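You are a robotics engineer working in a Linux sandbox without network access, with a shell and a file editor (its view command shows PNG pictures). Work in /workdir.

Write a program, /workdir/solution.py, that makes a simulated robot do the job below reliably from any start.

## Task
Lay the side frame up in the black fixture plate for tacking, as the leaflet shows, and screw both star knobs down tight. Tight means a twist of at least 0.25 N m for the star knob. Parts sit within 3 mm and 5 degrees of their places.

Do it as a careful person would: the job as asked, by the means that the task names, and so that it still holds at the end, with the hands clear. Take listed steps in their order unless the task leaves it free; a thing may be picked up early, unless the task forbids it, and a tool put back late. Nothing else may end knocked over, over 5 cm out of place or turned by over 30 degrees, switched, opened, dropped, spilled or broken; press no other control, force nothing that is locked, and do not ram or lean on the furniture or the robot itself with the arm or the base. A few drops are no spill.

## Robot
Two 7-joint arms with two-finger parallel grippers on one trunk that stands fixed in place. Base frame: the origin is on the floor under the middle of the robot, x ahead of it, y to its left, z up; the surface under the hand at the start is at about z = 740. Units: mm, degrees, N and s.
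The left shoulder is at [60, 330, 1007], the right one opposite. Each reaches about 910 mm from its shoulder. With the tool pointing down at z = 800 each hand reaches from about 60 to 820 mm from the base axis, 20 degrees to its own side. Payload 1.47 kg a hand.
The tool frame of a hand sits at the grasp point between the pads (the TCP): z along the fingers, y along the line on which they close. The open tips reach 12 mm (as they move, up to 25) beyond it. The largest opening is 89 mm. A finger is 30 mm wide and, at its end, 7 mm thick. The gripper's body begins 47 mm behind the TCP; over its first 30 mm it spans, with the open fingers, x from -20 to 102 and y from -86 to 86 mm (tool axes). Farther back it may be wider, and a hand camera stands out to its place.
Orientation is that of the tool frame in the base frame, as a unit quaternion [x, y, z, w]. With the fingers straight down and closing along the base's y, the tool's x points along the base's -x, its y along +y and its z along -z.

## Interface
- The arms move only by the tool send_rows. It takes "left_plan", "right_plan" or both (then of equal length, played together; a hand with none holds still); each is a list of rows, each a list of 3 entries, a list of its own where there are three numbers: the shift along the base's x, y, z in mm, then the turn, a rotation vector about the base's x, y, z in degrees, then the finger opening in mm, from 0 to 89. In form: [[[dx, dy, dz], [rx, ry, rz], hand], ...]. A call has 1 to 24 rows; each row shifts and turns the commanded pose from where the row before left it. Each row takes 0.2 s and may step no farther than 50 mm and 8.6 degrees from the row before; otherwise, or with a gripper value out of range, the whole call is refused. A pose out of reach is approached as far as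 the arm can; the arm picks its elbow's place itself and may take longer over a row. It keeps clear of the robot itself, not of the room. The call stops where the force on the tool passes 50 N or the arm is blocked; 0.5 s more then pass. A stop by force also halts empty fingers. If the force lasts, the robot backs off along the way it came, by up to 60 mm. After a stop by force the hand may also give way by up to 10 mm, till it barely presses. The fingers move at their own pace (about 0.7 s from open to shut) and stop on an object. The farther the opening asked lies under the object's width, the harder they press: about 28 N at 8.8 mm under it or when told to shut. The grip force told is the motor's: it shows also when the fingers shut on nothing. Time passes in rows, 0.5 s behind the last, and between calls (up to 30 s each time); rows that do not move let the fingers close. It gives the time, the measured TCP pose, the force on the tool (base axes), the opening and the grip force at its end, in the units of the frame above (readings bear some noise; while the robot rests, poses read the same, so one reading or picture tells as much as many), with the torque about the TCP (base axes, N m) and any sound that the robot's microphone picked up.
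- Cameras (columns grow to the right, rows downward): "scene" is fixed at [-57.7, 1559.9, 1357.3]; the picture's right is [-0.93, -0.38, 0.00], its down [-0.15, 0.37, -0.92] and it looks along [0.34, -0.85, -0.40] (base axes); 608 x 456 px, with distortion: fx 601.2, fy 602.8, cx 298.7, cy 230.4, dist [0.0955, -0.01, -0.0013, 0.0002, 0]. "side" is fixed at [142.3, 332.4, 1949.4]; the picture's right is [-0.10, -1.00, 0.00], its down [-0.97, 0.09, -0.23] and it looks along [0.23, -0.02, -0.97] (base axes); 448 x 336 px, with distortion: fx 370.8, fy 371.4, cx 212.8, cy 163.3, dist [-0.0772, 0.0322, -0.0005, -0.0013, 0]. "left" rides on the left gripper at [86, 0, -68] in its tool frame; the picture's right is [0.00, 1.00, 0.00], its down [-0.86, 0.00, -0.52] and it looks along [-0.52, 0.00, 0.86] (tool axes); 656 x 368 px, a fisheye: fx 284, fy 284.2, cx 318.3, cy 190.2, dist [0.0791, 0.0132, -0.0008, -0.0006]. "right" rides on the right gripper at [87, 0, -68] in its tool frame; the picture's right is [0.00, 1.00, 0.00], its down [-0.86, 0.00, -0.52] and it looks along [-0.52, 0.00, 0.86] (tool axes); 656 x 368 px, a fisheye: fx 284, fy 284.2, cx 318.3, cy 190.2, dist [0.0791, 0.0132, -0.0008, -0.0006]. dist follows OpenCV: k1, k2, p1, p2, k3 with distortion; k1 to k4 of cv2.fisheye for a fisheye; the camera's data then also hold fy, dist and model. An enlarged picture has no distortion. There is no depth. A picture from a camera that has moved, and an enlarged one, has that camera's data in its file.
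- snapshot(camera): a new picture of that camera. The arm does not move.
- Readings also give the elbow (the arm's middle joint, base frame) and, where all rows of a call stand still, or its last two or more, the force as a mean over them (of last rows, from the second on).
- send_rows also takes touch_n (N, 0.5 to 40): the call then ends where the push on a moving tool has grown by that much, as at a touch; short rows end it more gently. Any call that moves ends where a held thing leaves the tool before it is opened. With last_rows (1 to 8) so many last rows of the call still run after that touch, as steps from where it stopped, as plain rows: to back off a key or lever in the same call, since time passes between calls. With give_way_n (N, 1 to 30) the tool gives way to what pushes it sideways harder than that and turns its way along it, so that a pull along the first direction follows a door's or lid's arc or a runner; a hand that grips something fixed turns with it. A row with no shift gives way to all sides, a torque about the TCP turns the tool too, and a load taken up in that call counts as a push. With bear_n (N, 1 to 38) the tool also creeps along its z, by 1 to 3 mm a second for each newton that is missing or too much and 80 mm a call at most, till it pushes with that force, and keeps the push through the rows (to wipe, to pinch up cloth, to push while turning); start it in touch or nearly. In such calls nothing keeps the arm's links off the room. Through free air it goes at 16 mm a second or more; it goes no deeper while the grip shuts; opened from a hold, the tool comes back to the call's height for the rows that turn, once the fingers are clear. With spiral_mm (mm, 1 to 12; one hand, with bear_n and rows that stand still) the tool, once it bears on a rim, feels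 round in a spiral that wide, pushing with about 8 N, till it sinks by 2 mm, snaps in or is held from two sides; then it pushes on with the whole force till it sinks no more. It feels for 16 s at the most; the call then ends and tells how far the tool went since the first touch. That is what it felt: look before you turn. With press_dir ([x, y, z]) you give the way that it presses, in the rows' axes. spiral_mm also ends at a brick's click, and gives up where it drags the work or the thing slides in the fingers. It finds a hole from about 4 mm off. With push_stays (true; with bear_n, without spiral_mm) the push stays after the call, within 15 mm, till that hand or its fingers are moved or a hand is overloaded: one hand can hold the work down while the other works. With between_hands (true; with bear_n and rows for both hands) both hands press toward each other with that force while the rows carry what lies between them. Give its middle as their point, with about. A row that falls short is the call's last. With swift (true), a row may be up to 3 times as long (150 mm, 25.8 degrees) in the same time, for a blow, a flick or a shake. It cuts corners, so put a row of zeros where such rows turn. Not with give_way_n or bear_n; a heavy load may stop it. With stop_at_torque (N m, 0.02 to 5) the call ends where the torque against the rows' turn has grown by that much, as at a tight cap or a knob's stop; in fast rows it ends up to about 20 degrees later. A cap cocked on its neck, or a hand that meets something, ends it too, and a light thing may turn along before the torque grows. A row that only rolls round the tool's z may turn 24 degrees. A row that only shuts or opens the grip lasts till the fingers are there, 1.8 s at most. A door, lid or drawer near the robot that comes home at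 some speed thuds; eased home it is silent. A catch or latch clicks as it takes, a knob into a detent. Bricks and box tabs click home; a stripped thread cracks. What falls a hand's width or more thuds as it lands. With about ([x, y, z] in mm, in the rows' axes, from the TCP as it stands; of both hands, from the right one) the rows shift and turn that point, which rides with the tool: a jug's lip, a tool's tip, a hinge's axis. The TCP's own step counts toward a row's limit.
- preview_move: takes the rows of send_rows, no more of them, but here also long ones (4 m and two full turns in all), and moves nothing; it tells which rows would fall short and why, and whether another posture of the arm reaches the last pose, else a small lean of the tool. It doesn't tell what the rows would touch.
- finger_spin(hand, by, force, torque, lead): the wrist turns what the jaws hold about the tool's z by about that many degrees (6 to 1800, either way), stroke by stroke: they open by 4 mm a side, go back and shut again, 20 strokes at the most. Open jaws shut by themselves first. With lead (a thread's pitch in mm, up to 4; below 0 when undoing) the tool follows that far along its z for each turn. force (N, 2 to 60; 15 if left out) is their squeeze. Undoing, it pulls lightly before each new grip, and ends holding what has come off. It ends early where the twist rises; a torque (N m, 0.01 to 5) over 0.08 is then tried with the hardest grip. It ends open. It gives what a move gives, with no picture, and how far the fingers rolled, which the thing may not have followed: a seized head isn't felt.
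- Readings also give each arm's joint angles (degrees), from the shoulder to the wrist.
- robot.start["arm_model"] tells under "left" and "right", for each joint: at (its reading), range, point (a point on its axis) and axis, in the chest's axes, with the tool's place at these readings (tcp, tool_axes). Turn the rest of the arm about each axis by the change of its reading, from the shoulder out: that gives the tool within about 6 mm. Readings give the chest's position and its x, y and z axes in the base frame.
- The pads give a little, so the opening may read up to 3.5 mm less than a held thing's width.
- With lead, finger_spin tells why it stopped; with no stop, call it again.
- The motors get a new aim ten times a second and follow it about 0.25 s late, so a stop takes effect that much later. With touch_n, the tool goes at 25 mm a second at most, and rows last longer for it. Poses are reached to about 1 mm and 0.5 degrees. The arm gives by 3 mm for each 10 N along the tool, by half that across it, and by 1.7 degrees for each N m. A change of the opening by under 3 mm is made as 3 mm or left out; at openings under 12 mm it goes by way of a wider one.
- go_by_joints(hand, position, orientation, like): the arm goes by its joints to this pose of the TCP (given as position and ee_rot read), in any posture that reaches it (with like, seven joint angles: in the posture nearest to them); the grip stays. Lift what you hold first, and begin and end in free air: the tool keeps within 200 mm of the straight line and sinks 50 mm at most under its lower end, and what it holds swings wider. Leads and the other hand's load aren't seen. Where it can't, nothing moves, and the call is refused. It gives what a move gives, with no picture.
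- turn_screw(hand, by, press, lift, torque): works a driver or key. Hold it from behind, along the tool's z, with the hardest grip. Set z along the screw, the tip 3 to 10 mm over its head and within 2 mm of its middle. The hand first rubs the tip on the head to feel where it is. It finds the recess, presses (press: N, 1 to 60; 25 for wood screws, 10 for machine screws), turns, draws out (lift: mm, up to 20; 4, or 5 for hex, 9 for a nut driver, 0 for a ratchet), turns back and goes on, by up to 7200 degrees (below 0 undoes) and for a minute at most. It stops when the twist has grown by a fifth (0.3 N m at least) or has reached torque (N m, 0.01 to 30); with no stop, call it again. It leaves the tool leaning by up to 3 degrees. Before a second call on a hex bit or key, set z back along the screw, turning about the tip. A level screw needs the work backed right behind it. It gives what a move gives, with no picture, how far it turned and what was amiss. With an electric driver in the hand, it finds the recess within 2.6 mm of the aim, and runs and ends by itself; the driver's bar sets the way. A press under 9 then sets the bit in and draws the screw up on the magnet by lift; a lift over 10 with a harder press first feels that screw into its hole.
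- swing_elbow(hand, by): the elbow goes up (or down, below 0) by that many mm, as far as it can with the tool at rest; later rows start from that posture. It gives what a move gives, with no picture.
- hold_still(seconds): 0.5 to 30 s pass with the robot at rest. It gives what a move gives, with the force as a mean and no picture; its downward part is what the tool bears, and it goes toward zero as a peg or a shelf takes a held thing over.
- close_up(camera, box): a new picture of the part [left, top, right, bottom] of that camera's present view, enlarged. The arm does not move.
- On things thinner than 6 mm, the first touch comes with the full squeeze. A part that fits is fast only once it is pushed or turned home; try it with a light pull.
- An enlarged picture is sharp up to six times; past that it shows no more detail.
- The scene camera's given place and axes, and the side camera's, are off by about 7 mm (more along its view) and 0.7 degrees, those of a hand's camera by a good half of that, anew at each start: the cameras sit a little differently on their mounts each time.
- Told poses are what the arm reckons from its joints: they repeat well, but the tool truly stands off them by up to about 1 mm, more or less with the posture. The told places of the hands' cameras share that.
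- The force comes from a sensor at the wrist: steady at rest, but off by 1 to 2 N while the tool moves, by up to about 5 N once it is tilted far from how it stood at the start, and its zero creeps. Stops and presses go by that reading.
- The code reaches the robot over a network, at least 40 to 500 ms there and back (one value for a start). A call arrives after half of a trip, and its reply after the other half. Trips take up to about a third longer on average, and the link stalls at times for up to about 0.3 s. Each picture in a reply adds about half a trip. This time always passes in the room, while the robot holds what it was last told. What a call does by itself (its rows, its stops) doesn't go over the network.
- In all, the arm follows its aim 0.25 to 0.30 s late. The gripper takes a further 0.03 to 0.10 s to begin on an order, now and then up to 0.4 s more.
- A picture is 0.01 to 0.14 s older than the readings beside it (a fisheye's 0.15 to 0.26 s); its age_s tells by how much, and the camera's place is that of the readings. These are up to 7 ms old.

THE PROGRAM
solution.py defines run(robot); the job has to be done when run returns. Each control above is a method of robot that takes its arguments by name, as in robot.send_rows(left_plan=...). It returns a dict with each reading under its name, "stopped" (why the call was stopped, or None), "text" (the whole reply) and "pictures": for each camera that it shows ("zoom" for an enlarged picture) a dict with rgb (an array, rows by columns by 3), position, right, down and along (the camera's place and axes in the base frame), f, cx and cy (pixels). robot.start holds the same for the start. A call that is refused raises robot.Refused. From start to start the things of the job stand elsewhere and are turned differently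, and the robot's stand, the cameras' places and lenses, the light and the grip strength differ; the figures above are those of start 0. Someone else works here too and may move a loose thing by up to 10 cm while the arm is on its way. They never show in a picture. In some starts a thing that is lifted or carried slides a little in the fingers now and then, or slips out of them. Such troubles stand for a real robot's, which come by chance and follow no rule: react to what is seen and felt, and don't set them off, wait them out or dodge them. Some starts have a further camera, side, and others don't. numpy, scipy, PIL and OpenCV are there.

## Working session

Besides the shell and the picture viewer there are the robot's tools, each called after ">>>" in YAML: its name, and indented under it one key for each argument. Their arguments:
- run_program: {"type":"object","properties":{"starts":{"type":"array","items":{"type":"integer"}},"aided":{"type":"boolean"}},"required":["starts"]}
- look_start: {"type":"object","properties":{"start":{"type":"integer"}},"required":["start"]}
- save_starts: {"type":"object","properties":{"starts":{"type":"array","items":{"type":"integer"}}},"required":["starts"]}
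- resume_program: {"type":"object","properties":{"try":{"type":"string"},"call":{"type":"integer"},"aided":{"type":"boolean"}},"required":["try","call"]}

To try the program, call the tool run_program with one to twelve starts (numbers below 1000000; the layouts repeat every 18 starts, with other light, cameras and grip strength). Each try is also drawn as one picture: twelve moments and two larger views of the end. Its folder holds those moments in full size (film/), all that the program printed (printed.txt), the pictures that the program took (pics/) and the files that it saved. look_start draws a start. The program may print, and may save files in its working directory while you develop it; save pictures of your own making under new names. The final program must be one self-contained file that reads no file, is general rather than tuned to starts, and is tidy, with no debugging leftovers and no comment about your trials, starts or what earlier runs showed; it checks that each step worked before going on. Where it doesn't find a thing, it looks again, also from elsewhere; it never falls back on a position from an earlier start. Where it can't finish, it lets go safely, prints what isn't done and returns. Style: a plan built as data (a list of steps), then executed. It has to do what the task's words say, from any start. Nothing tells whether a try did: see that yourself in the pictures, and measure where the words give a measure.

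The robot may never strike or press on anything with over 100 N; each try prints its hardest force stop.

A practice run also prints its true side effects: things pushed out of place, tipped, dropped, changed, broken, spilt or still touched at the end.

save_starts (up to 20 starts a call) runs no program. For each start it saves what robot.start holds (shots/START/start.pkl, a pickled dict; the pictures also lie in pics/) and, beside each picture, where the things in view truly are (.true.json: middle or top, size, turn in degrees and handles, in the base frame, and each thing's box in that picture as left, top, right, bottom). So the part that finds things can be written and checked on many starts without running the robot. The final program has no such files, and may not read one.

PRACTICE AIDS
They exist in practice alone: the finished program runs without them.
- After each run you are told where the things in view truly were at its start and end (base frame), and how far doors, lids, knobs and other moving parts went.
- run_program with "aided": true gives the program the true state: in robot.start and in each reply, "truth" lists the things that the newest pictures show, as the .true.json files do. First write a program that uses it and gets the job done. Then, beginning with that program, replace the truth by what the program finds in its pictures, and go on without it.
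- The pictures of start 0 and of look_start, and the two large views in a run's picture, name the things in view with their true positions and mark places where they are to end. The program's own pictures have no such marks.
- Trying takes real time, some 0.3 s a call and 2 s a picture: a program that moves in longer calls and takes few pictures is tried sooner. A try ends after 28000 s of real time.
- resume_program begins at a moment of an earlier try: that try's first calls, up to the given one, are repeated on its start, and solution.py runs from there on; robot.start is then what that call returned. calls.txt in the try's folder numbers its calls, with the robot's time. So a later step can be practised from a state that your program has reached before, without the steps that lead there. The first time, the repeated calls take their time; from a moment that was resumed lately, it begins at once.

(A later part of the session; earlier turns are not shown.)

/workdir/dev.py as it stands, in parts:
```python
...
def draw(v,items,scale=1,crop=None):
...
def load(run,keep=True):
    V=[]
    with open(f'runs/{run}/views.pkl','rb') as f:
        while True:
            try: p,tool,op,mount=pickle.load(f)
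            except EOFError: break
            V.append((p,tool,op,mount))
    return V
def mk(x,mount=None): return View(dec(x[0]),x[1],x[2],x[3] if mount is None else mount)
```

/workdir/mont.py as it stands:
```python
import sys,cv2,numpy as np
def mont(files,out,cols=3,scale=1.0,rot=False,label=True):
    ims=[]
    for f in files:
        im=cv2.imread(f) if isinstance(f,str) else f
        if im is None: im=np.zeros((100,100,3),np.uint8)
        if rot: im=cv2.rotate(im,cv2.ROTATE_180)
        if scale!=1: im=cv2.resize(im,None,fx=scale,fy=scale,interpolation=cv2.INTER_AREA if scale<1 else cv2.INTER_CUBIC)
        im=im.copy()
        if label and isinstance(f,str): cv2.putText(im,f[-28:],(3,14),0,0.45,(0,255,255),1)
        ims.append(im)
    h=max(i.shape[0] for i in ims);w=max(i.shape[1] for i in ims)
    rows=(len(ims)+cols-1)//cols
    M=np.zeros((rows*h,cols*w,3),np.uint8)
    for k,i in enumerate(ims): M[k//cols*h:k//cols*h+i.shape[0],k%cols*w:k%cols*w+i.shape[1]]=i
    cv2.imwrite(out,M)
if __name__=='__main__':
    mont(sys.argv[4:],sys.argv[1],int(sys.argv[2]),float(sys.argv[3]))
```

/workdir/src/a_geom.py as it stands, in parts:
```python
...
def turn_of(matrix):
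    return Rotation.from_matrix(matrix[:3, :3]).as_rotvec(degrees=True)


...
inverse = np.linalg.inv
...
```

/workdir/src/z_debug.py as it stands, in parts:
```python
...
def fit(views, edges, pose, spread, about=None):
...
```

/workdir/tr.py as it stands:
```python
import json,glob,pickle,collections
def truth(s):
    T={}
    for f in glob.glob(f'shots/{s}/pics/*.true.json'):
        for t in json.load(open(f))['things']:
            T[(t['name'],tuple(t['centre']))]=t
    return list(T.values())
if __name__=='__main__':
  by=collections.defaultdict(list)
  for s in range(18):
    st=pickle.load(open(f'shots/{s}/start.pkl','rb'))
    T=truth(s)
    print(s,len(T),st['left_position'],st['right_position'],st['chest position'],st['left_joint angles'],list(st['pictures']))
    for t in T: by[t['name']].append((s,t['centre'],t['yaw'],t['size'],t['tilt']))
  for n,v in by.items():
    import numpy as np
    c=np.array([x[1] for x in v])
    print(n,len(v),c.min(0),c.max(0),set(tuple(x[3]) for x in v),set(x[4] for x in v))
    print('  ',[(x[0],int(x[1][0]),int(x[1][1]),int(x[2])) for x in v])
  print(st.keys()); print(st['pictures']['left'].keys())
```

```bash
cd /workdir; ls runs; grep -v "     \. \|VIEW" runs/012_start18/trace.txt | cut -c1-170 | sed -n 1,140p
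```

```text
002_start0
003_start0
004_start0
005_start0
006_start0
007_start0
008_start0
008_start1
008_start2
008_start3
008_start4
008_start5
008_start6
008_start7
008_start8
009_start18
009_start22
010_start22
011_start22
011_start27
011_start28
011_start29
011_start30
011_start31
012_start18
[107|51] FIND pin rack [(530.0, -28.0, -90.0)] [0.77]
[107|51] FIND rail [(414.0, 727.0, -1.0), (390.0, 816.0, -8.0)] [0.8, 0.77, 0.17, 0.16, 0.15, 0.13]
[107|51] FIND cross tube [(280.0, 54.0, -24.0), (255.0, -173.0, -69.0), (317.0, -35.0, 5.0)] [0.94, 0.88, 0.81, 0.24, 0.24, 0.21]
[107|51] FIND gusset [(587.0, 533.0, 135.0), (271.0, 283.0, -18.0), (255.0, 576.0, -4.0), (425.0, 515.0, 131.0)] [0.78, 0.76, 0.72, 0.71, 0.25, 0.2]
[107|51] FIND clamp bar [(418.0, -4.0, 85.0), (472.0, -56.0, 87.0)] [0.94, 0.92, 0.27, 0.24, 0.21, 0.18]
[107|51] FIND collar [(459.0, 650.0, -0.0), (285.0, 375.0, -0.0)] [0.92, 0.88, 0.19, 0.14, 0.1, 0.1]
[107|51] FIND star knob [(303.0, 450.0, -32.0), (285.0, 168.0, 19.0)] [0.92, 0.88, 0.23, 0.2, 0.14, 0.13]
[107|51] FIND pin [(360.0, -90.0, -0.0), (377.0, -134.0, -0.0), (642.0, 15.0, -0.0), (651.0, -134.0, -0.0)] [0.89, 0.86, 0.8, 0.74, 0.15, 0.11]
[107|51] SURVEY [array([455.8, 299.5, 740. ,   0.1,   0. ]), array([454.2, 299.2, 740. ,   0. ,   0. ])] [array([-3.24,  2.39, -3.72,  0.51,  0.47,  0.22]), array([ 0.37,
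[107|51] STEP pin at (80, 140) on the plate
[107|51] CHOOSE left direct 0.0 pick [642.3  15.4 802.8 150.    0. ] 21 put [ 535.7  439.5  809.8 -164.9    0. ] 21
[138|56] FIT refit PIN view 16 d [1.12 0.37 0.   0.   0.   0.  ] sup [0.75 1.  ]
[138|56] CHOOSE left direct 0.0 pick [643.4  15.8 802.8 150.    0. ] 21 put [ 535.7  439.5  809.8 -164.9    0. ] 21
[142|58] FIT refit PIN view 17 d [ 0.02 -0.27  0.    0.    0.    0.  ] sup [0.64 1.  ]
[159|66] FIT measure_load PIN view 18 d [-1.58  0.34  0.53 -0.21  1.84  0.  ] sup [0.62 0.58]
[170|72] LOWER pin True off [-0.28 -0.2  -0.39  0.12  0.23 -0.11] F [-0.1  0.3  0.2]
[182|79] FIT check PIN view 19 d [-0.09 -0.04  0.    0.    0.   -0.  ] sup [0.5 1. ]
[182|79] STEP pin at (80, -140) on the plate
[182|79] CHOOSE left direct 0.1 pick [ 376.6 -133.6  802.8  120.     0. ] 21 put [536.  159.5 809.8 150.1   0. ] 21
[191|83] FIT refit PIN view 20 d [1.11 0.36 0.   0.   0.   0.  ] sup [0.78 1.  ]
[191|83] CHOOSE left direct 0.1 pick [ 377.7 -133.2  802.8  120.     0. ] 21 put [536.  159.5 809.8 150.1   0. ] 21
[195|85] FIT refit PIN view 21 d [-0.01 -0.17  0.    0.    0.    0.  ] sup [0.61 1.  ]
[210|92] FIT measure_load PIN view 22 d [-3.65  0.47  2.62 -0.05  4.93 -0.  ] sup [0.61 0.64]
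[220|99] FIT measure_load PIN view 23 d [-0.08 -0.5  -0.55 -0.11  0.68  0.02] sup [0.68 0.61]
[227|102] FIT measure_load PIN view 24 d [ 0.08  0.16 -0.89 -0.1   1.44  0.  ] sup [0.77 0.61]
[227|102] LOWER pin True off [-1.56  0.12 -0.9   0.08  1.9   0.11] F [-1.7  0.8  4.6]
[236|107] FIT check PIN view 25 d [0.01 0.21 0.   0.   0.   0.  ] sup [0.67 1.  ]
[236|107] STEP pin at (-80, 140) on the plate
[236|107] CHOOSE left direct 0.1 pick [360.2 -89.8 802.8 120.    0. ] 21 put [ 375.7  439.4  809.8 -164.9    0. ] 21
[241|109] FIT refit PIN view 26 d [1.3  0.01 0.   0.   0.   0.  ] sup [0.78 1.  ]
[241|109] CHOOSE left direct 0.1 pick [361.5 -89.8 802.8 120.    0. ] 21 put [ 375.7  439.4  809.8 -164.9    0. ] 21
[244|111] FIT refit PIN view 27 d [-0.14  0.12  0.    0.    0.    0.  ] sup [0.72 1.  ]
[264|121] FIT measure_load PIN view 28 d [-0.14  0.22 -0.16 -0.35  1.12  0.  ] sup [0.55 0.61]
[270|123] LOWER pin True off [-0.88 -0.05  0.06 -0.11  0.26  0.  ] F [-0.2  0.6  1. ]
[282|130] FIT check PIN view 29 d [ 0.32  0.37  0.    0.    0.   -0.  ] sup [0.64 1.  ]
[282|130] STEP pin at (-80, -140) on the plate
[282|130] CHOOSE left direct 5.1 pick [ 649.4 -132.1  805.9  135.    15. ] 21 put [373.8 160.7 812.9 150.1  15. ] 21
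[289|132] FIT refit PIN view 30 d [1.09 0.29 0.   0.   0.   0.  ] sup [0.72 1.  ]
[289|132] CHOOSE left direct 5.1 pick [ 650.5 -131.8  805.9  135.    15. ] 21 put [373.8 160.7 812.9 150.1  15. ] 21
[291|134] FIT refit PIN view 31 d [ 0.04 -0.03  0.    0.    0.    0.  ] sup [0.58 1.  ]
[310|144] FIT measure_load PIN view 32 d [-2.31  0.23  2.28 -0.04  2.17 -0.01] sup [0.65 0.56]
[320|151] FIT measure_load PIN view 33 d [-0.57 -0.25  0.5  -0.1   0.26 -0.02] sup [0.65 0.56]
[320|151] LOWER pin True off [-0.11  0.27 -3.24  0.25  0.2  -0.41] F [-1.4  1.1  2.7]
[328|156] FIT check PIN view 34 d [-0.34  0.46  0.    0.    0.    0.  ] sup [0.64 1.  ]
[328|156] STEP rail at (80, 0) on the plate
[328|156] CHOOSE left direct 0.7 pick [413.6 727.4 782.  178.7   0. ] 51 put [535.8 299.5 815.   90.1   0. ] 51
[337|160] FIT refit RAIL view 35 d [0.3  0.02 0.   0.   0.   0.11] sup [0.78 1.  ]
[337|160] CHOOSE left direct 0.7 pick [413.9 727.4 782.  178.8   0. ] 51 put [535.8 299.5 815.   90.1   0. ] 51
[340|162] FIT refit RAIL view 36 d [-0.1   0.26  0.    0.    0.   -0.13] sup [0.84 0.63]
[356|170] FIT measure_load RAIL view 37 d [-0.   -0.4  -0.47  0.01  0.14 -0.01] sup [0.89 0.16]
[372|177] LOWER rail True off [ 0.2  -0.29  0.47 -0.17  0.14 -0.2 ] F [-0.5  0.3 -2.8]
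[382|184] FIT check RAIL view 38 d [ 0.66 -0.39  0.    0.    0.   -0.17] sup [0.71 1.  ]
[382|184] STEP rail at (-80, 0) on the plate
[382|184] CHOOSE left direct 0.8 pick [390.4 816.4 782.  171.9   0. ] 51 put [375.8 299.4 815.   90.1   0. ] 51
[387|186] FIT refit RAIL view 39 d [-0.48 -0.72  0.    0.    0.   -0.1 ] sup [0.76 1.  ]
[387|186] CHOOSE left direct 0.8 pick [389.8 815.8 782.  171.8   0. ] 51 put [375.8 299.4 815.   90.1   0. ] 51
[390|188] FIT refit RAIL view 40 d [ 0.52 -0.15  0.    0.    0.   -0.04] sup [0.88 0.63]
[406|195] FIT measure_load RAIL view 41 d [ 0.   -0.16 -0.94  0.01 -0.08  0.01] sup [1.   0.16]
[422|202] LOWER rail True off [-0.67 -0.75  0.74 -0.17 -0.08 -0.06] F [-0.3  0.3 -3.9]
[428|207] FIT check RAIL view 42 d [-0.69 -0.99  0.    0.    0.   -0.03] sup [0.74 1.  ]
[428|207] STEP cross tube at (0, 140) on the plate
[428|207] CHOOSE left direct 0.1 pick [ 254.9 -173.1  784.   110.8    0. ] 51 put [ 455.7  439.5  817.  -179.9    0. ] 51
[436|211] FIT refit TUBE view 43 d [ 0.33  1.    0.    0.    0.   -0.24] sup [0.92 1.  ]
[436|211] CHOOSE left direct 0.1 pick [ 256.  -173.   784.   110.6    0. ] 51 put [ 455.7  439.5  817.  -179.9    0. ] 51
[439|213] FIT refit TUBE view 44 d [-0.66 -0.31  0.    0.    0.    0.11] sup [0.89 1.  ]
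[460|224] FIT measure_load TUBE view 45 d [ 0.24  0.53 -2.06 -0.42  1.49 -0.31] sup [0.81 0.79]
[474|231] FIT measure_load TUBE view 46 d [ 1.23  0.15  0.78 -0.01 -2.23  0.2 ] sup [0.65 0.79]
[493|233] LOWER cross tube True off [ 1.04  0.34  0.17  1.35 -1.77  0.64] F [ 0.5  0.1 -0.6]
[503|240] FIT check TUBE view 47 d [ 1.84 -0.56  0.    0.    0.    0.75] sup [0.72 1.  ]
[503|240] STEP cross tube at (0, 0) on the plate
[503|240] CHOOSE left direct 6.5 pick [258.5  63.8 786.6 155.9  12. ] 51 put [ 432.   299.4  819.6 -179.9   12. ] 51
[511|244] FIT refit TUBE view 48 d [-0.33 -0.25  0.    0.    0.    0.29] sup [0.94 1.  ]
[511|244] CHOOSE left direct 6.5 pick [258.1  63.6 786.6 156.2  12. ] 51 put [ 432.   299.4  819.6 -179.9   12. ] 51
[514|246] FIT refit TUBE view 49 d [-0.27  0.02  0.    0.    0.   -0.1 ] sup [0.9 1. ]
[527|252] FIT measure_load TUBE view 50 d [-0.56  0.21 -4.51 -0.03 -0.09  0.03] sup [0.71 0.81]
[531|255] FIT measure_load TUBE view 51 d [ 1.    0.42  3.99 -0.07  0.3  -0.09] sup [0.88 0.82]
[538|257] LOWER cross tube True off [-1.99  0.02  0.36  0.18  0.39  0.67] F [-0.3  0.2 -0.3]
[548|264] FIT check TUBE view 52 d [-1.09  0.13  0.    0.    0.    0.33] sup [0.81 1.  ]
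[548|264] STEP cross tube at (0, -140) on the plate
[548|264] CHOOSE left direct 0.8 pick [ 316.7  -34.7  784.  -175.     0. ] 51 put [ 456.   159.5  817.  -179.9    0. ] 51
[556|268] FIT refit TUBE view 53 d [ 1.33  0.28 -0.    0.    0.    0.16] sup [0.9 1. ]
[556|268] CHOOSE left direct 0.8 pick [ 318.   -34.3  784.  -174.8    0. ] 51 put [ 456.   159.5  817.  -179.9    0. ] 51
[559|270] FIT refit TUBE view 54 d [-0.36 -0.08  0.    0.    0.    0.02] sup [0.92 1.  ]
[574|278] FIT measure_load TUBE view 55 d [ 1.01  0.4  -1.9  -0.58  1.93 -0.14] sup [0.81 0.79]
[582|281] FIT measure_load TUBE view 56 d [ 1.11  0.01  0.98 -0.04 -1.73  0.27] sup [0.77 0.79]
[582|281] LOWER cross tube True off [-0.99  0.8   1.54  0.28 -1.18 -0.28] F [-0.4  0.6 -0.3]
[592|288] FIT check TUBE view 57 d [-0.81  0.56  0.    0.    0.    0.14] sup [0.69 1.  ]
[592|288] STEP gusset at (80, 140) on the plate
[592|288] CHOOSE left direct 5.9 pick [ 404.4  539.6  770.1 -139.3    0. ] 15 put [513.2 417.  843.1 -44.9   0. ] 15
[596|290] FIT refit GUSSET view 58 d [-0.46  0.14  0.    0.    0.   -0.13] sup [0.68 1.  ]
[596|290] CHOOSE left direct 5.9 pick [ 404.6  539.2  770.1 -139.4    0. ] 15 put [513.2 417.  843.1 -44.9   0. ] 15
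[599|292] FIT refit GUSSET view 59 d [0.28 0.18 0.   0.   0.   0.02] sup [0.68 1.  ]
[618|302] FIT measure_load GUSSET view 60 d [-0.12  0.13 -2.    0.59  0.29  0.2 ] sup [0.81 0.61]
[628|308] FIT measure_load GUSSET view 61 d [-0.25  0.02 -0.28  0.07  0.15 -0.16] sup [0.69 0.61]
[648|311] FIT measure_load GUSSET view 62 d [-0.    0.29 -0.74  0.26  0.58  0.05] sup [0.62 0.64]
[648|311] LOWER gusset False off [ 0.09  1.21  3.14 -0.29  0.35  2.16] F [-0.7  1.1  0.2]
[650|313] FIT measure_load GUSSET view 63 d [-0.07 -0.27  0.73 -0.   -0.04  0.01] sup [0.8  0.61]
[661|320] FIT measure_load GUSSET view 64 d [-0.3  -0.14 -0.74  0.01 -0.02  0.03] sup [0.73 0.6 ]
[680|323] FIT measure_load GUSSET view 65 d [-0.27  0.39 -0.11 -0.   -0.16 -0.09] sup [0.69 0.66]
[680|323] LOWER gusset False off [-0.77  1.68  2.86 -0.24 -0.19 -0.47] F [-1.1  0.8  0.2]
[683|325] FIT measure_load GUSSET view 66 d [ 0.69  0.    0.72 -0.11  0.24  0.01] sup [0.78 0.66]
[690|329] FIT measure_load GUSSET view 67 d [-0.34  0.01 -0.47  0.13  0.07  0.08] sup [0.71 0.64]
[710|332] FIT measure_load GUSSET view 68 d [ 0.    0.08 -0.12  0.02  0.37 -0.1 ] sup [0.68 0.65]
[710|332] LOWER gusset False off [-2.43  2.08  3.36 -0.26 -0.31 -0.72] F [-2.5 -0.2  0.5]
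[712|334] FIT measure_load GUSSET view 69 d [-0.01 -0.45  0.49 -0.18  0.23  0.14] sup [0.79 0.61]
[723|341] FIT measure_load GUSSET view 70 d [ 0.19  0.52 -0.75  0.1  -0.05 -0.  ] sup [0.65 0.71]
[743|344] FIT measure_load GUSSET view 71 d [-0.19 -0.34  0.05  0.02 -0.02 -0.08] sup [0.66 0.61]
[743|344] LOWER gusset False off [ 2.04 -0.8   2.67  0.02  0.23  3.03] F [ 1.5 -0.4 -0.1]
[746|345] RECOVER the gusset did not go home
[753|348] FIT measure_load GUSSET view 72 d [ 0.66  0.7  -0.16  0.07  0.29 -0.03] sup [0.78 0.73]
[762|355] FIT measure_load GUSSET view 73 d [ 0.18 -0.18 -0.24 -0.05  0.09  0.09] sup [0.79 0.71]
[762|355] LOWER gusset False off [ 0.44 -0.95  2.76 -0.52  0.23 -0.01] F [-0.3  0.2  0. ]
[764|357] FIT measure_load GUSSET view 74 d [-0.28  0.06  0.01  0.1   0.45  0.  ] sup [0.7  0.71]
[772|364] FIT measure_load GUSSET view 75 d [ 0.13  0.19  0.07  0.06 -0.39 -0.01] sup [0.73 0.73]
[772|364] LOWER gusset False off [-0.4  -0.22  3.19  0.08 -0.11  0.02] F [-0.2 -0.1  0.9]
[774|366] FIT measure_load GUSSET view 76 d [ 0.45  0.18 -0.49  0.12  0.34 -0.08] sup [0.7  0.72]
[783|373] FIT measure_load GUSSET view 77 d [-0.29 -0.44  0.5  -0.05 -0.04  0.06] sup [0.72 0.71]
[783|373] LOWER gusset False off [ 0.6   0.04  3.31  0.06 -0.02 -0.1 ] F [0.1 0.  0.8]
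[785|375] FIT measure_load GUSSET view 78 d [-0.07  0.44 -0.45 -0.03  0.17  0.01] sup [0.7  0.71]
[794|382] FIT measure_load GUSSET view 79 d [-0.11 -0.18  0.75 -0.1  -0.4  -0.14] sup [0.74 0.73]
[794|382] LOWER gusset False off [ 0.16  0.07  2.8   0.01 -0.05 -0.08] F [-0.4  0.   0.9]
[796|383] RECOVER the gusset did not go home
[802|386] FIT measure_load GUSSET view 80 d [ 0.74 -0.41 -0.1  -0.06 -0.11  0.16] sup [0.85 0.7 ]
[811|393] FIT measure_load GUSSET view 81 d [-0.32 -0.11  0.23 -0.03  0.05 -0.04] sup [0.85 0.68]
[811|393] LOWER gusset False off [ 0.9   0.38  2.12 -0.41 -0.12 -0.23] F [-0.1  0.1 -0.1]
[813|395] FIT measure_load GUSSET view 82 d [ 0.02 -0.02 -0.53  0.08  0.34  0.03] sup [0.79 0.66]
[818|399] FIT measure_load GUSSET view 83 d [-0.08  0.26  0.21 -0.05 -0.28 -0.07] sup [0.85 0.69]
[818|399] LOWER gusset False off [ 0.51 -0.35  2.77 -0.13 -0.06  0.02] F [0.4 0.  0.2]
[820|401] FIT measure_load GUSSET view 84 d [ 0.39 -0.26 -0.27  0.04  0.42  0.02] sup [0.77 0.66]
[824|404] FIT measure_load GUSSET view 85 d [ 0.13  0.04  0.19 -0.07 -0.26  0.08] sup [0.82 0.67]
[824|404] LOWER gusset False off [ 0.99 -0.25  2.65 -0.58  0.14 -0.07] F [ 0.4  0.  -0.2]
[826|406] FIT measure_load GUSSET view 86 d [-0.34  0.07  0.05 -0.02 -0.09 -0.11] sup [0.79 0.7 ]
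[830|409] FIT measure_load GUSSET view 87 d [-0.05 -0.31  0.15  0.04  0.01  0.11] sup [0.89 0.65]
[830|409] LOWER gusset False off [ 1.32 -0.4   2.16 -0.48 -0.37  0.4 ] F [ 0.  -0.3  0.1]
[832|410] RECOVER the gusset did not go home
[838|413] FIT measure_load GUSSET view 88 d [-0.96  0.76 -0.2  -0.04 -0.06 -0.02] sup [0.79 0.73]
[842|416] FIT measure_load GUSSET view 89 d [ 0.32 -0.06  0.24  0.03 -0.08 -0.05] sup [0.79 0.73]
[842|416] LOWER gusset False off [ 0.29 -1.07  2.21 -0.42 -0.08 -0.08] F [0.3 0.4 0.2]
[844|418] FIT measure_load GUSSET view 90 d [ 0.15 -0.4  -0.46  0.04  0.16  0.02] sup [0.74 0.68]
[849|422] FIT measure_load GUSSET view 91 d [ 0.14  0.17  0.2  -0.   -0.07 -0.09] sup [0.74 0.71]
```

```bash
cd /workdir && grep -n "" runs/012_start18/trace.txt | awk -F'[][|]' '$3>=289 && $3<=314' | cut -c1-200 | cut -d: -f2- | head -50
cat > t13.py <<'E'
exec(open('dev.py').read())
V=load('012_start18')
F=[]
with open('runs/012_start18/fits.pkl','rb') as f:
    while True:
        try: F.append(pickle.load(f))
        except EOFError: break
byv={f[2]:f for f in F}
ims=[]
for n in map(int,sys.argv[1:]):
    who,name,_,p0,p1,sp,ab=byv[n]; v=mk(V[n]); sh=globals()[name]
    a=draw(v,[(sh,p0)],2,500); b=draw(v,[(sh,p1)],2,500)
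    ims.append(np.vstack([a,b]))
cv2.imwrite('tmp/a.png',np.hstack(ims))
print(v.rgb.shape,v.focal)
E
python3 t13.py 59 60 62
```

```text
[596|289]     . l [ 406.1  482.   874.6 -119.1   31.2] J [-19 -19   0 160 -55  25  89] F [-0.2  0.1  0. ] M -0.03 gap 88.7 
[596|290] VIEW 58
[596|290] FIT refit GUSSET view 58 d [-0.46  0.14  0.    0.    0.   -0.13] sup [0.68 1.  ]
[596|290] CHOOSE left direct 5.9 pick [ 404.6  539.2  770.1 -139.4    0. ] 15 put [513.2 417.  843.1 -44.9   0. ] 15
[599|291]     . l [ 404.5  539.4  825.3 -139.4    0.3] J [ -3   2 -28 141   1  38   8] F [-0.3  0.1 -0.1] M -0.01 gap 88.7 
[599|292] VIEW 59
[599|292] FIT refit GUSSET view 59 d [0.28 0.18 0.   0.   0.   0.02] sup [0.68 1.  ]
[601|293]     . l [ 404.4  539.3  825.4 -139.4    0.3] J [ -3   2 -28 142   1  37   8] F [-0.3  0.2 -0.2] M -0.02 gap 88.7 
[603|294]     . l [ 404.6  539.3  825.4 -139.8    0.1] J [ -3   1 -28 142   1  37   8] F [-0.3  0.2 -0.3] M -0.02 gap 14.5 
[607|295]     . l [ 404.5  539.7  770.1 -139.6    0.5] J [ -4  11 -26 143  10  27   2] F [-0.4  0.   0. ] M -0.02 gap 14.5 
[608|296]     . l [ 404.7  538.5  770.5 -139.1    0.1] J [ -4  11 -26 143  11  28   2] F [-0.5  0.2 -0.2] M -0.02 gap 14.5 
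[609|297]     . l [ 403.4  539.5  770.2 -139.6    0.1] J [ -4  11 -26 143  10  28   1] F [-0.4  0.2  0.1] M -0.02 gap 14.5 
[610|298]     . l [ 404.5  539.8  770.3 -139.1    0.1] J [ -4  11 -26 143  11  28   2] F [-0.3  0.1  0.1] M -0.02 gap 14.5 
[612|299]     . l [ 404.8  538.6  770.3 -139.7    0.1] J [ -4  11 -26 143  10  28   1] F [-0.1  0.2 -0.3] M -0.02 gap 14.5 
[613|300]     . l [ 404.7  538.6  770.3 -139.7    0.1] J [ -4  11 -26 143  10  28   1] F [-0.2  0.2  0. ] M -0.02 gap 4.1 
[618|301]     . l [513.6 416.4 882.8 -45.    0.3] J [  6   5 -17 126   2  50 123] F [-0.2  0.3 -0.5] M -0.02 gap 4.1 
[618|302] VIEW 60
[618|302] FIT measure_load GUSSET view 60 d [-0.12  0.13 -2.    0.59  0.29  0.2 ] sup [0.81 0.61]
[620|303]     . l [512.9 417.4 863.8 -44.7   0.8] J [  6   6 -17 128   2  45 123] F [-0.1  0.1 -0.6] M -0.02 gap 4.1 
[622|304]     . l [513.3 416.4 863.5 -44.7   0.7] J [  6   6 -17 128   2  45 123] F [-0.2  0.1 -0.6] M -0.02 gap 4.1 
[623|305]     . l [512.6 417.4 862.3 -44.7   0.3] J [  6   7 -17 128   2  46 123] F [ 0.   0.  -0.3] M -0.02 gap 4.1 
[624|306]     . l [513.1 416.5 864.  -44.7   0.8] J [  6   6 -17 128   3  45 122] F [-0.3  0.3 -0.5] M -0.02 gap 4.1 
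[628|307]     . l [513.5 416.5 843.4 -44.7   0.6] J [  6   9 -17 129   4  42 122] F [-0.3  0.4  0.4] M -0.02 gap 4.1 stopped in row 14 (left hand): the force on the tool changed by as much as was 
[628|308] VIEW 61
[628|308] FIT measure_load GUSSET view 61 d [-0.25  0.02 -0.28  0.07  0.15 -0.16] sup [0.69 0.61]
[646|309]     . l [514.5 414.4 843.3 -42.8   1.6] J [  6   8 -17 130   4  41 124] F [0.4 2.2 6.7] M -0.02 gap 4.1 
[648|310]     . l [514.4 414.8 843.2 -42.7   1.5] J [  6   8 -17 130   3  41 124] F [-0.7  1.1  0.2] M 0.0 gap 4.1 stopped in row 3 (left hand): the force on the tool changed by as much as was ask
[648|311] VIEW 62
[648|311] FIT measure_load GUSSET view 62 d [-0.    0.29 -0.74  0.26  0.58  0.05] sup [0.62 0.64]
[648|311] LOWER gusset False off [ 0.09  1.21  3.14 -0.29  0.35  2.16] F [-0.7  1.1  0.2]
[650|312]     . l [514.8 414.4 870.  -42.8   1.6] J [  6   5 -17 128   2  45 125] F [-0.1  0.  -0.9] M -0.02 gap 4.1 
[650|313] VIEW 63
[650|313] FIT measure_load GUSSET view 63 d [-0.07 -0.27  0.73 -0.   -0.04  0.01] sup [0.8  0.61]
[652|314]     . l [512.6 417.7 863.  -44.8   1.6] J [  6   6 -17 129   3  44 122] F [-0.3  0.2 -0.4] M -0.02 gap 4.1 
(656, 656, 3) 393.7
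```

View /workdir/tmp/a.png

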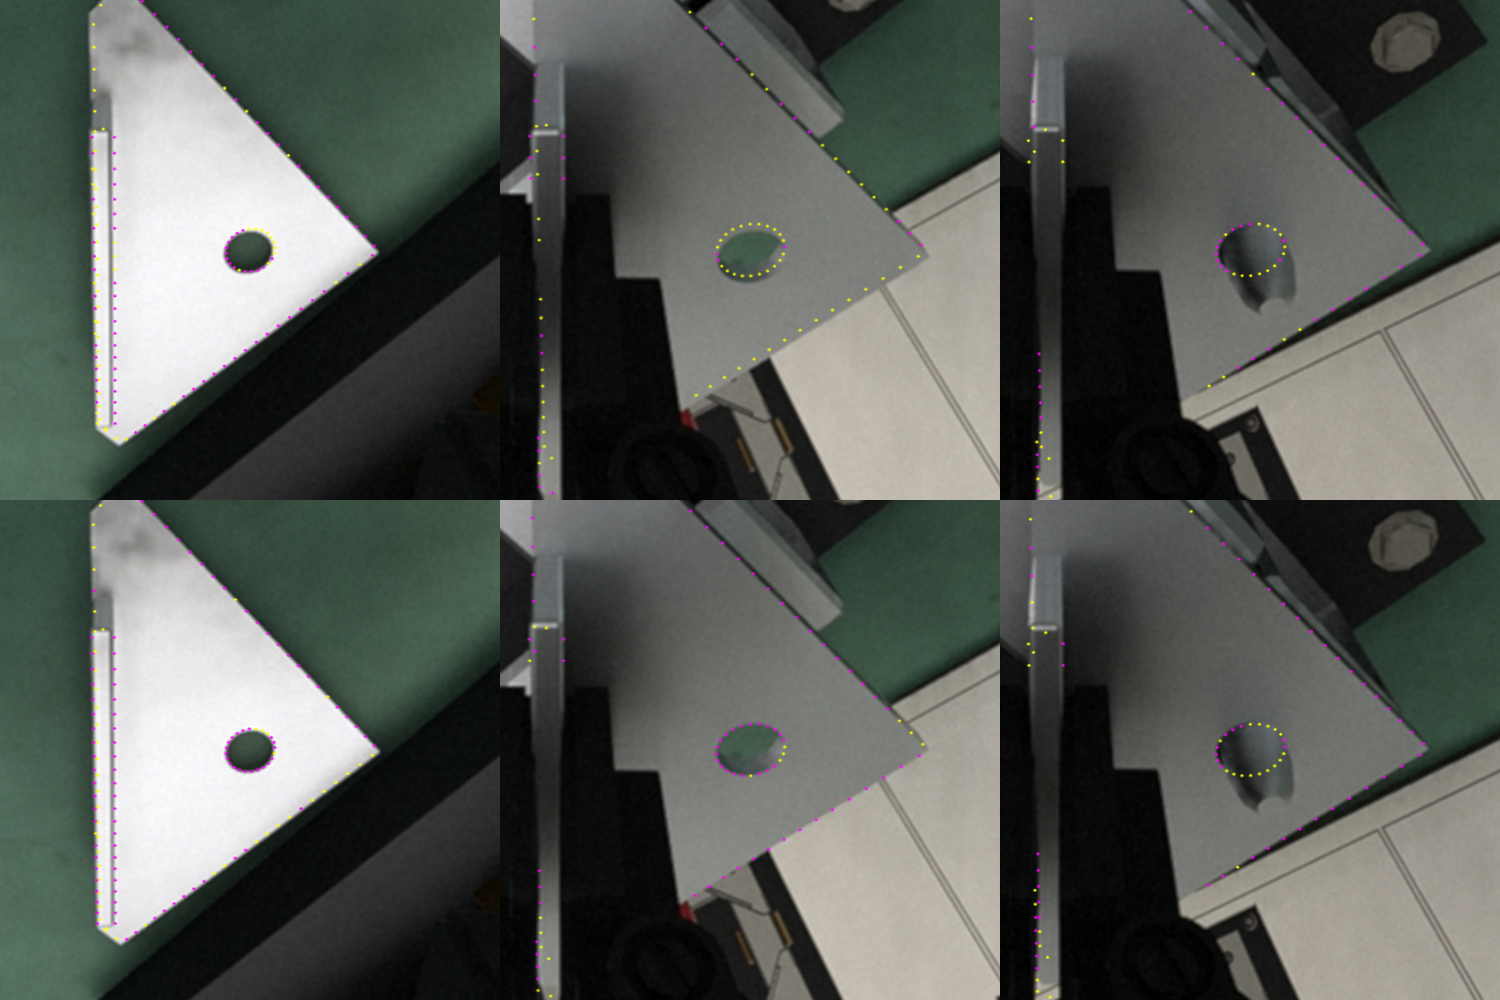

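```bash
cd /workdir && cat > t14.py <<'E'
exec(open('dev.py').read())
V=load('012_start18')
F=[]
with open('runs/012_start18/fits.pkl','rb') as f:
    while True:
        try: F.append(pickle.load(f))
        except EOFError: break
def six(m): return np.r_[m[:3,3],turn_of(m)]
# pairs of views of one resting part: joint fit with z free
rf=[f for f in F if f[0]=='refit']
for a,b in zip(rf[::2],rf[1::2]):
    sh=globals()[a[1]]; va,vb=mk(V[a[2]]),mk(V[b[2]])
    out=[]
    for vs in ([va],[vb],[va,vb]):
        p=fit(vs,sh.edges,b[4],[2,2,4,0,0,1 if sh.period else 0]); out.append(six(inverse(b[4])@p)[:3])
    print(a[1],a[2],*out)
print(V[20][3])
for f in F:
    if f[0]=='check':
        sh=globals()[f[1]]; v=mk(V[f[2]])
        print('check',f[1],six(inverse(f[3])@fit([v],sh.edges,f[4],[2,2,4,0,0,1 if sh.period else 0]))[:3])
E
python3 t14.py; python3 t13.py 45 50 55 51; cp tmp/a.png tmp/b.png; python3 t13.py 18 22 28 32
```

```text
PIN 16 [-0.11  0.29  2.68] [ 0.16 -0.07  0.34] [-0.07  0.13 -0.06]
PIN 20 [0.01 0.18 0.58] [-0.04  0.03  0.03] [-0.01  0.13 -0.16]
PIN 26 [ 0.13 -0.05  0.91] [ 0.07 -0.1   0.3 ] [ 0.1  -0.11  0.42]
PIN 30 [-0.1   0.07  1.21] [ 0.06 -0.05  0.25] [-0.01  0.03  0.05]
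RAIL 35 [ 0.04 -0.27  0.19] [1.87 0.04 0.92] [ 0.07 -0.03  0.19]
RAIL 39 [-0.51  0.14  0.28] [2.05 0.05 1.05] [-0.46  0.15  0.09]
TUBE 43 [ 0.67  0.07 -0.01] [ 0.2  -0.07  1.08] [ 0.23 -0.04  1.14]
TUBE 48 [ 0.28 -0.02  0.17] [-0.   -0.03 -0.22] [ 0.07 -0.06 -0.23]
TUBE 53 [0.34 0.09 0.05] [-0.06  0.02 -0.28] [0.12 0.05 0.6 ]
GUSSET 58 [-0.27 -0.18  1.  ] [ 0.02 -0.34  1.35] [-0.06 -0.18  1.07]
[-3.24  2.39 -3.72  0.51  0.47  0.22]
check PIN [-0.56  0.03  2.62]
check PIN [-0.26  0.19  1.42]
check PIN [0.1  0.41 1.52]
check PIN [-0.6   0.36  1.82]
check RAIL [ 0.64 -0.35 -0.17]
check RAIL [-0.62 -1.02  0.18]
check TUBE [ 0.55 -0.52  2.85]
check TUBE [-1.12  0.09  1.19]
check TUBE [-0.62  0.59  2.63]
(656, 656, 3) 393.7
(656, 656, 3) 393.7
```

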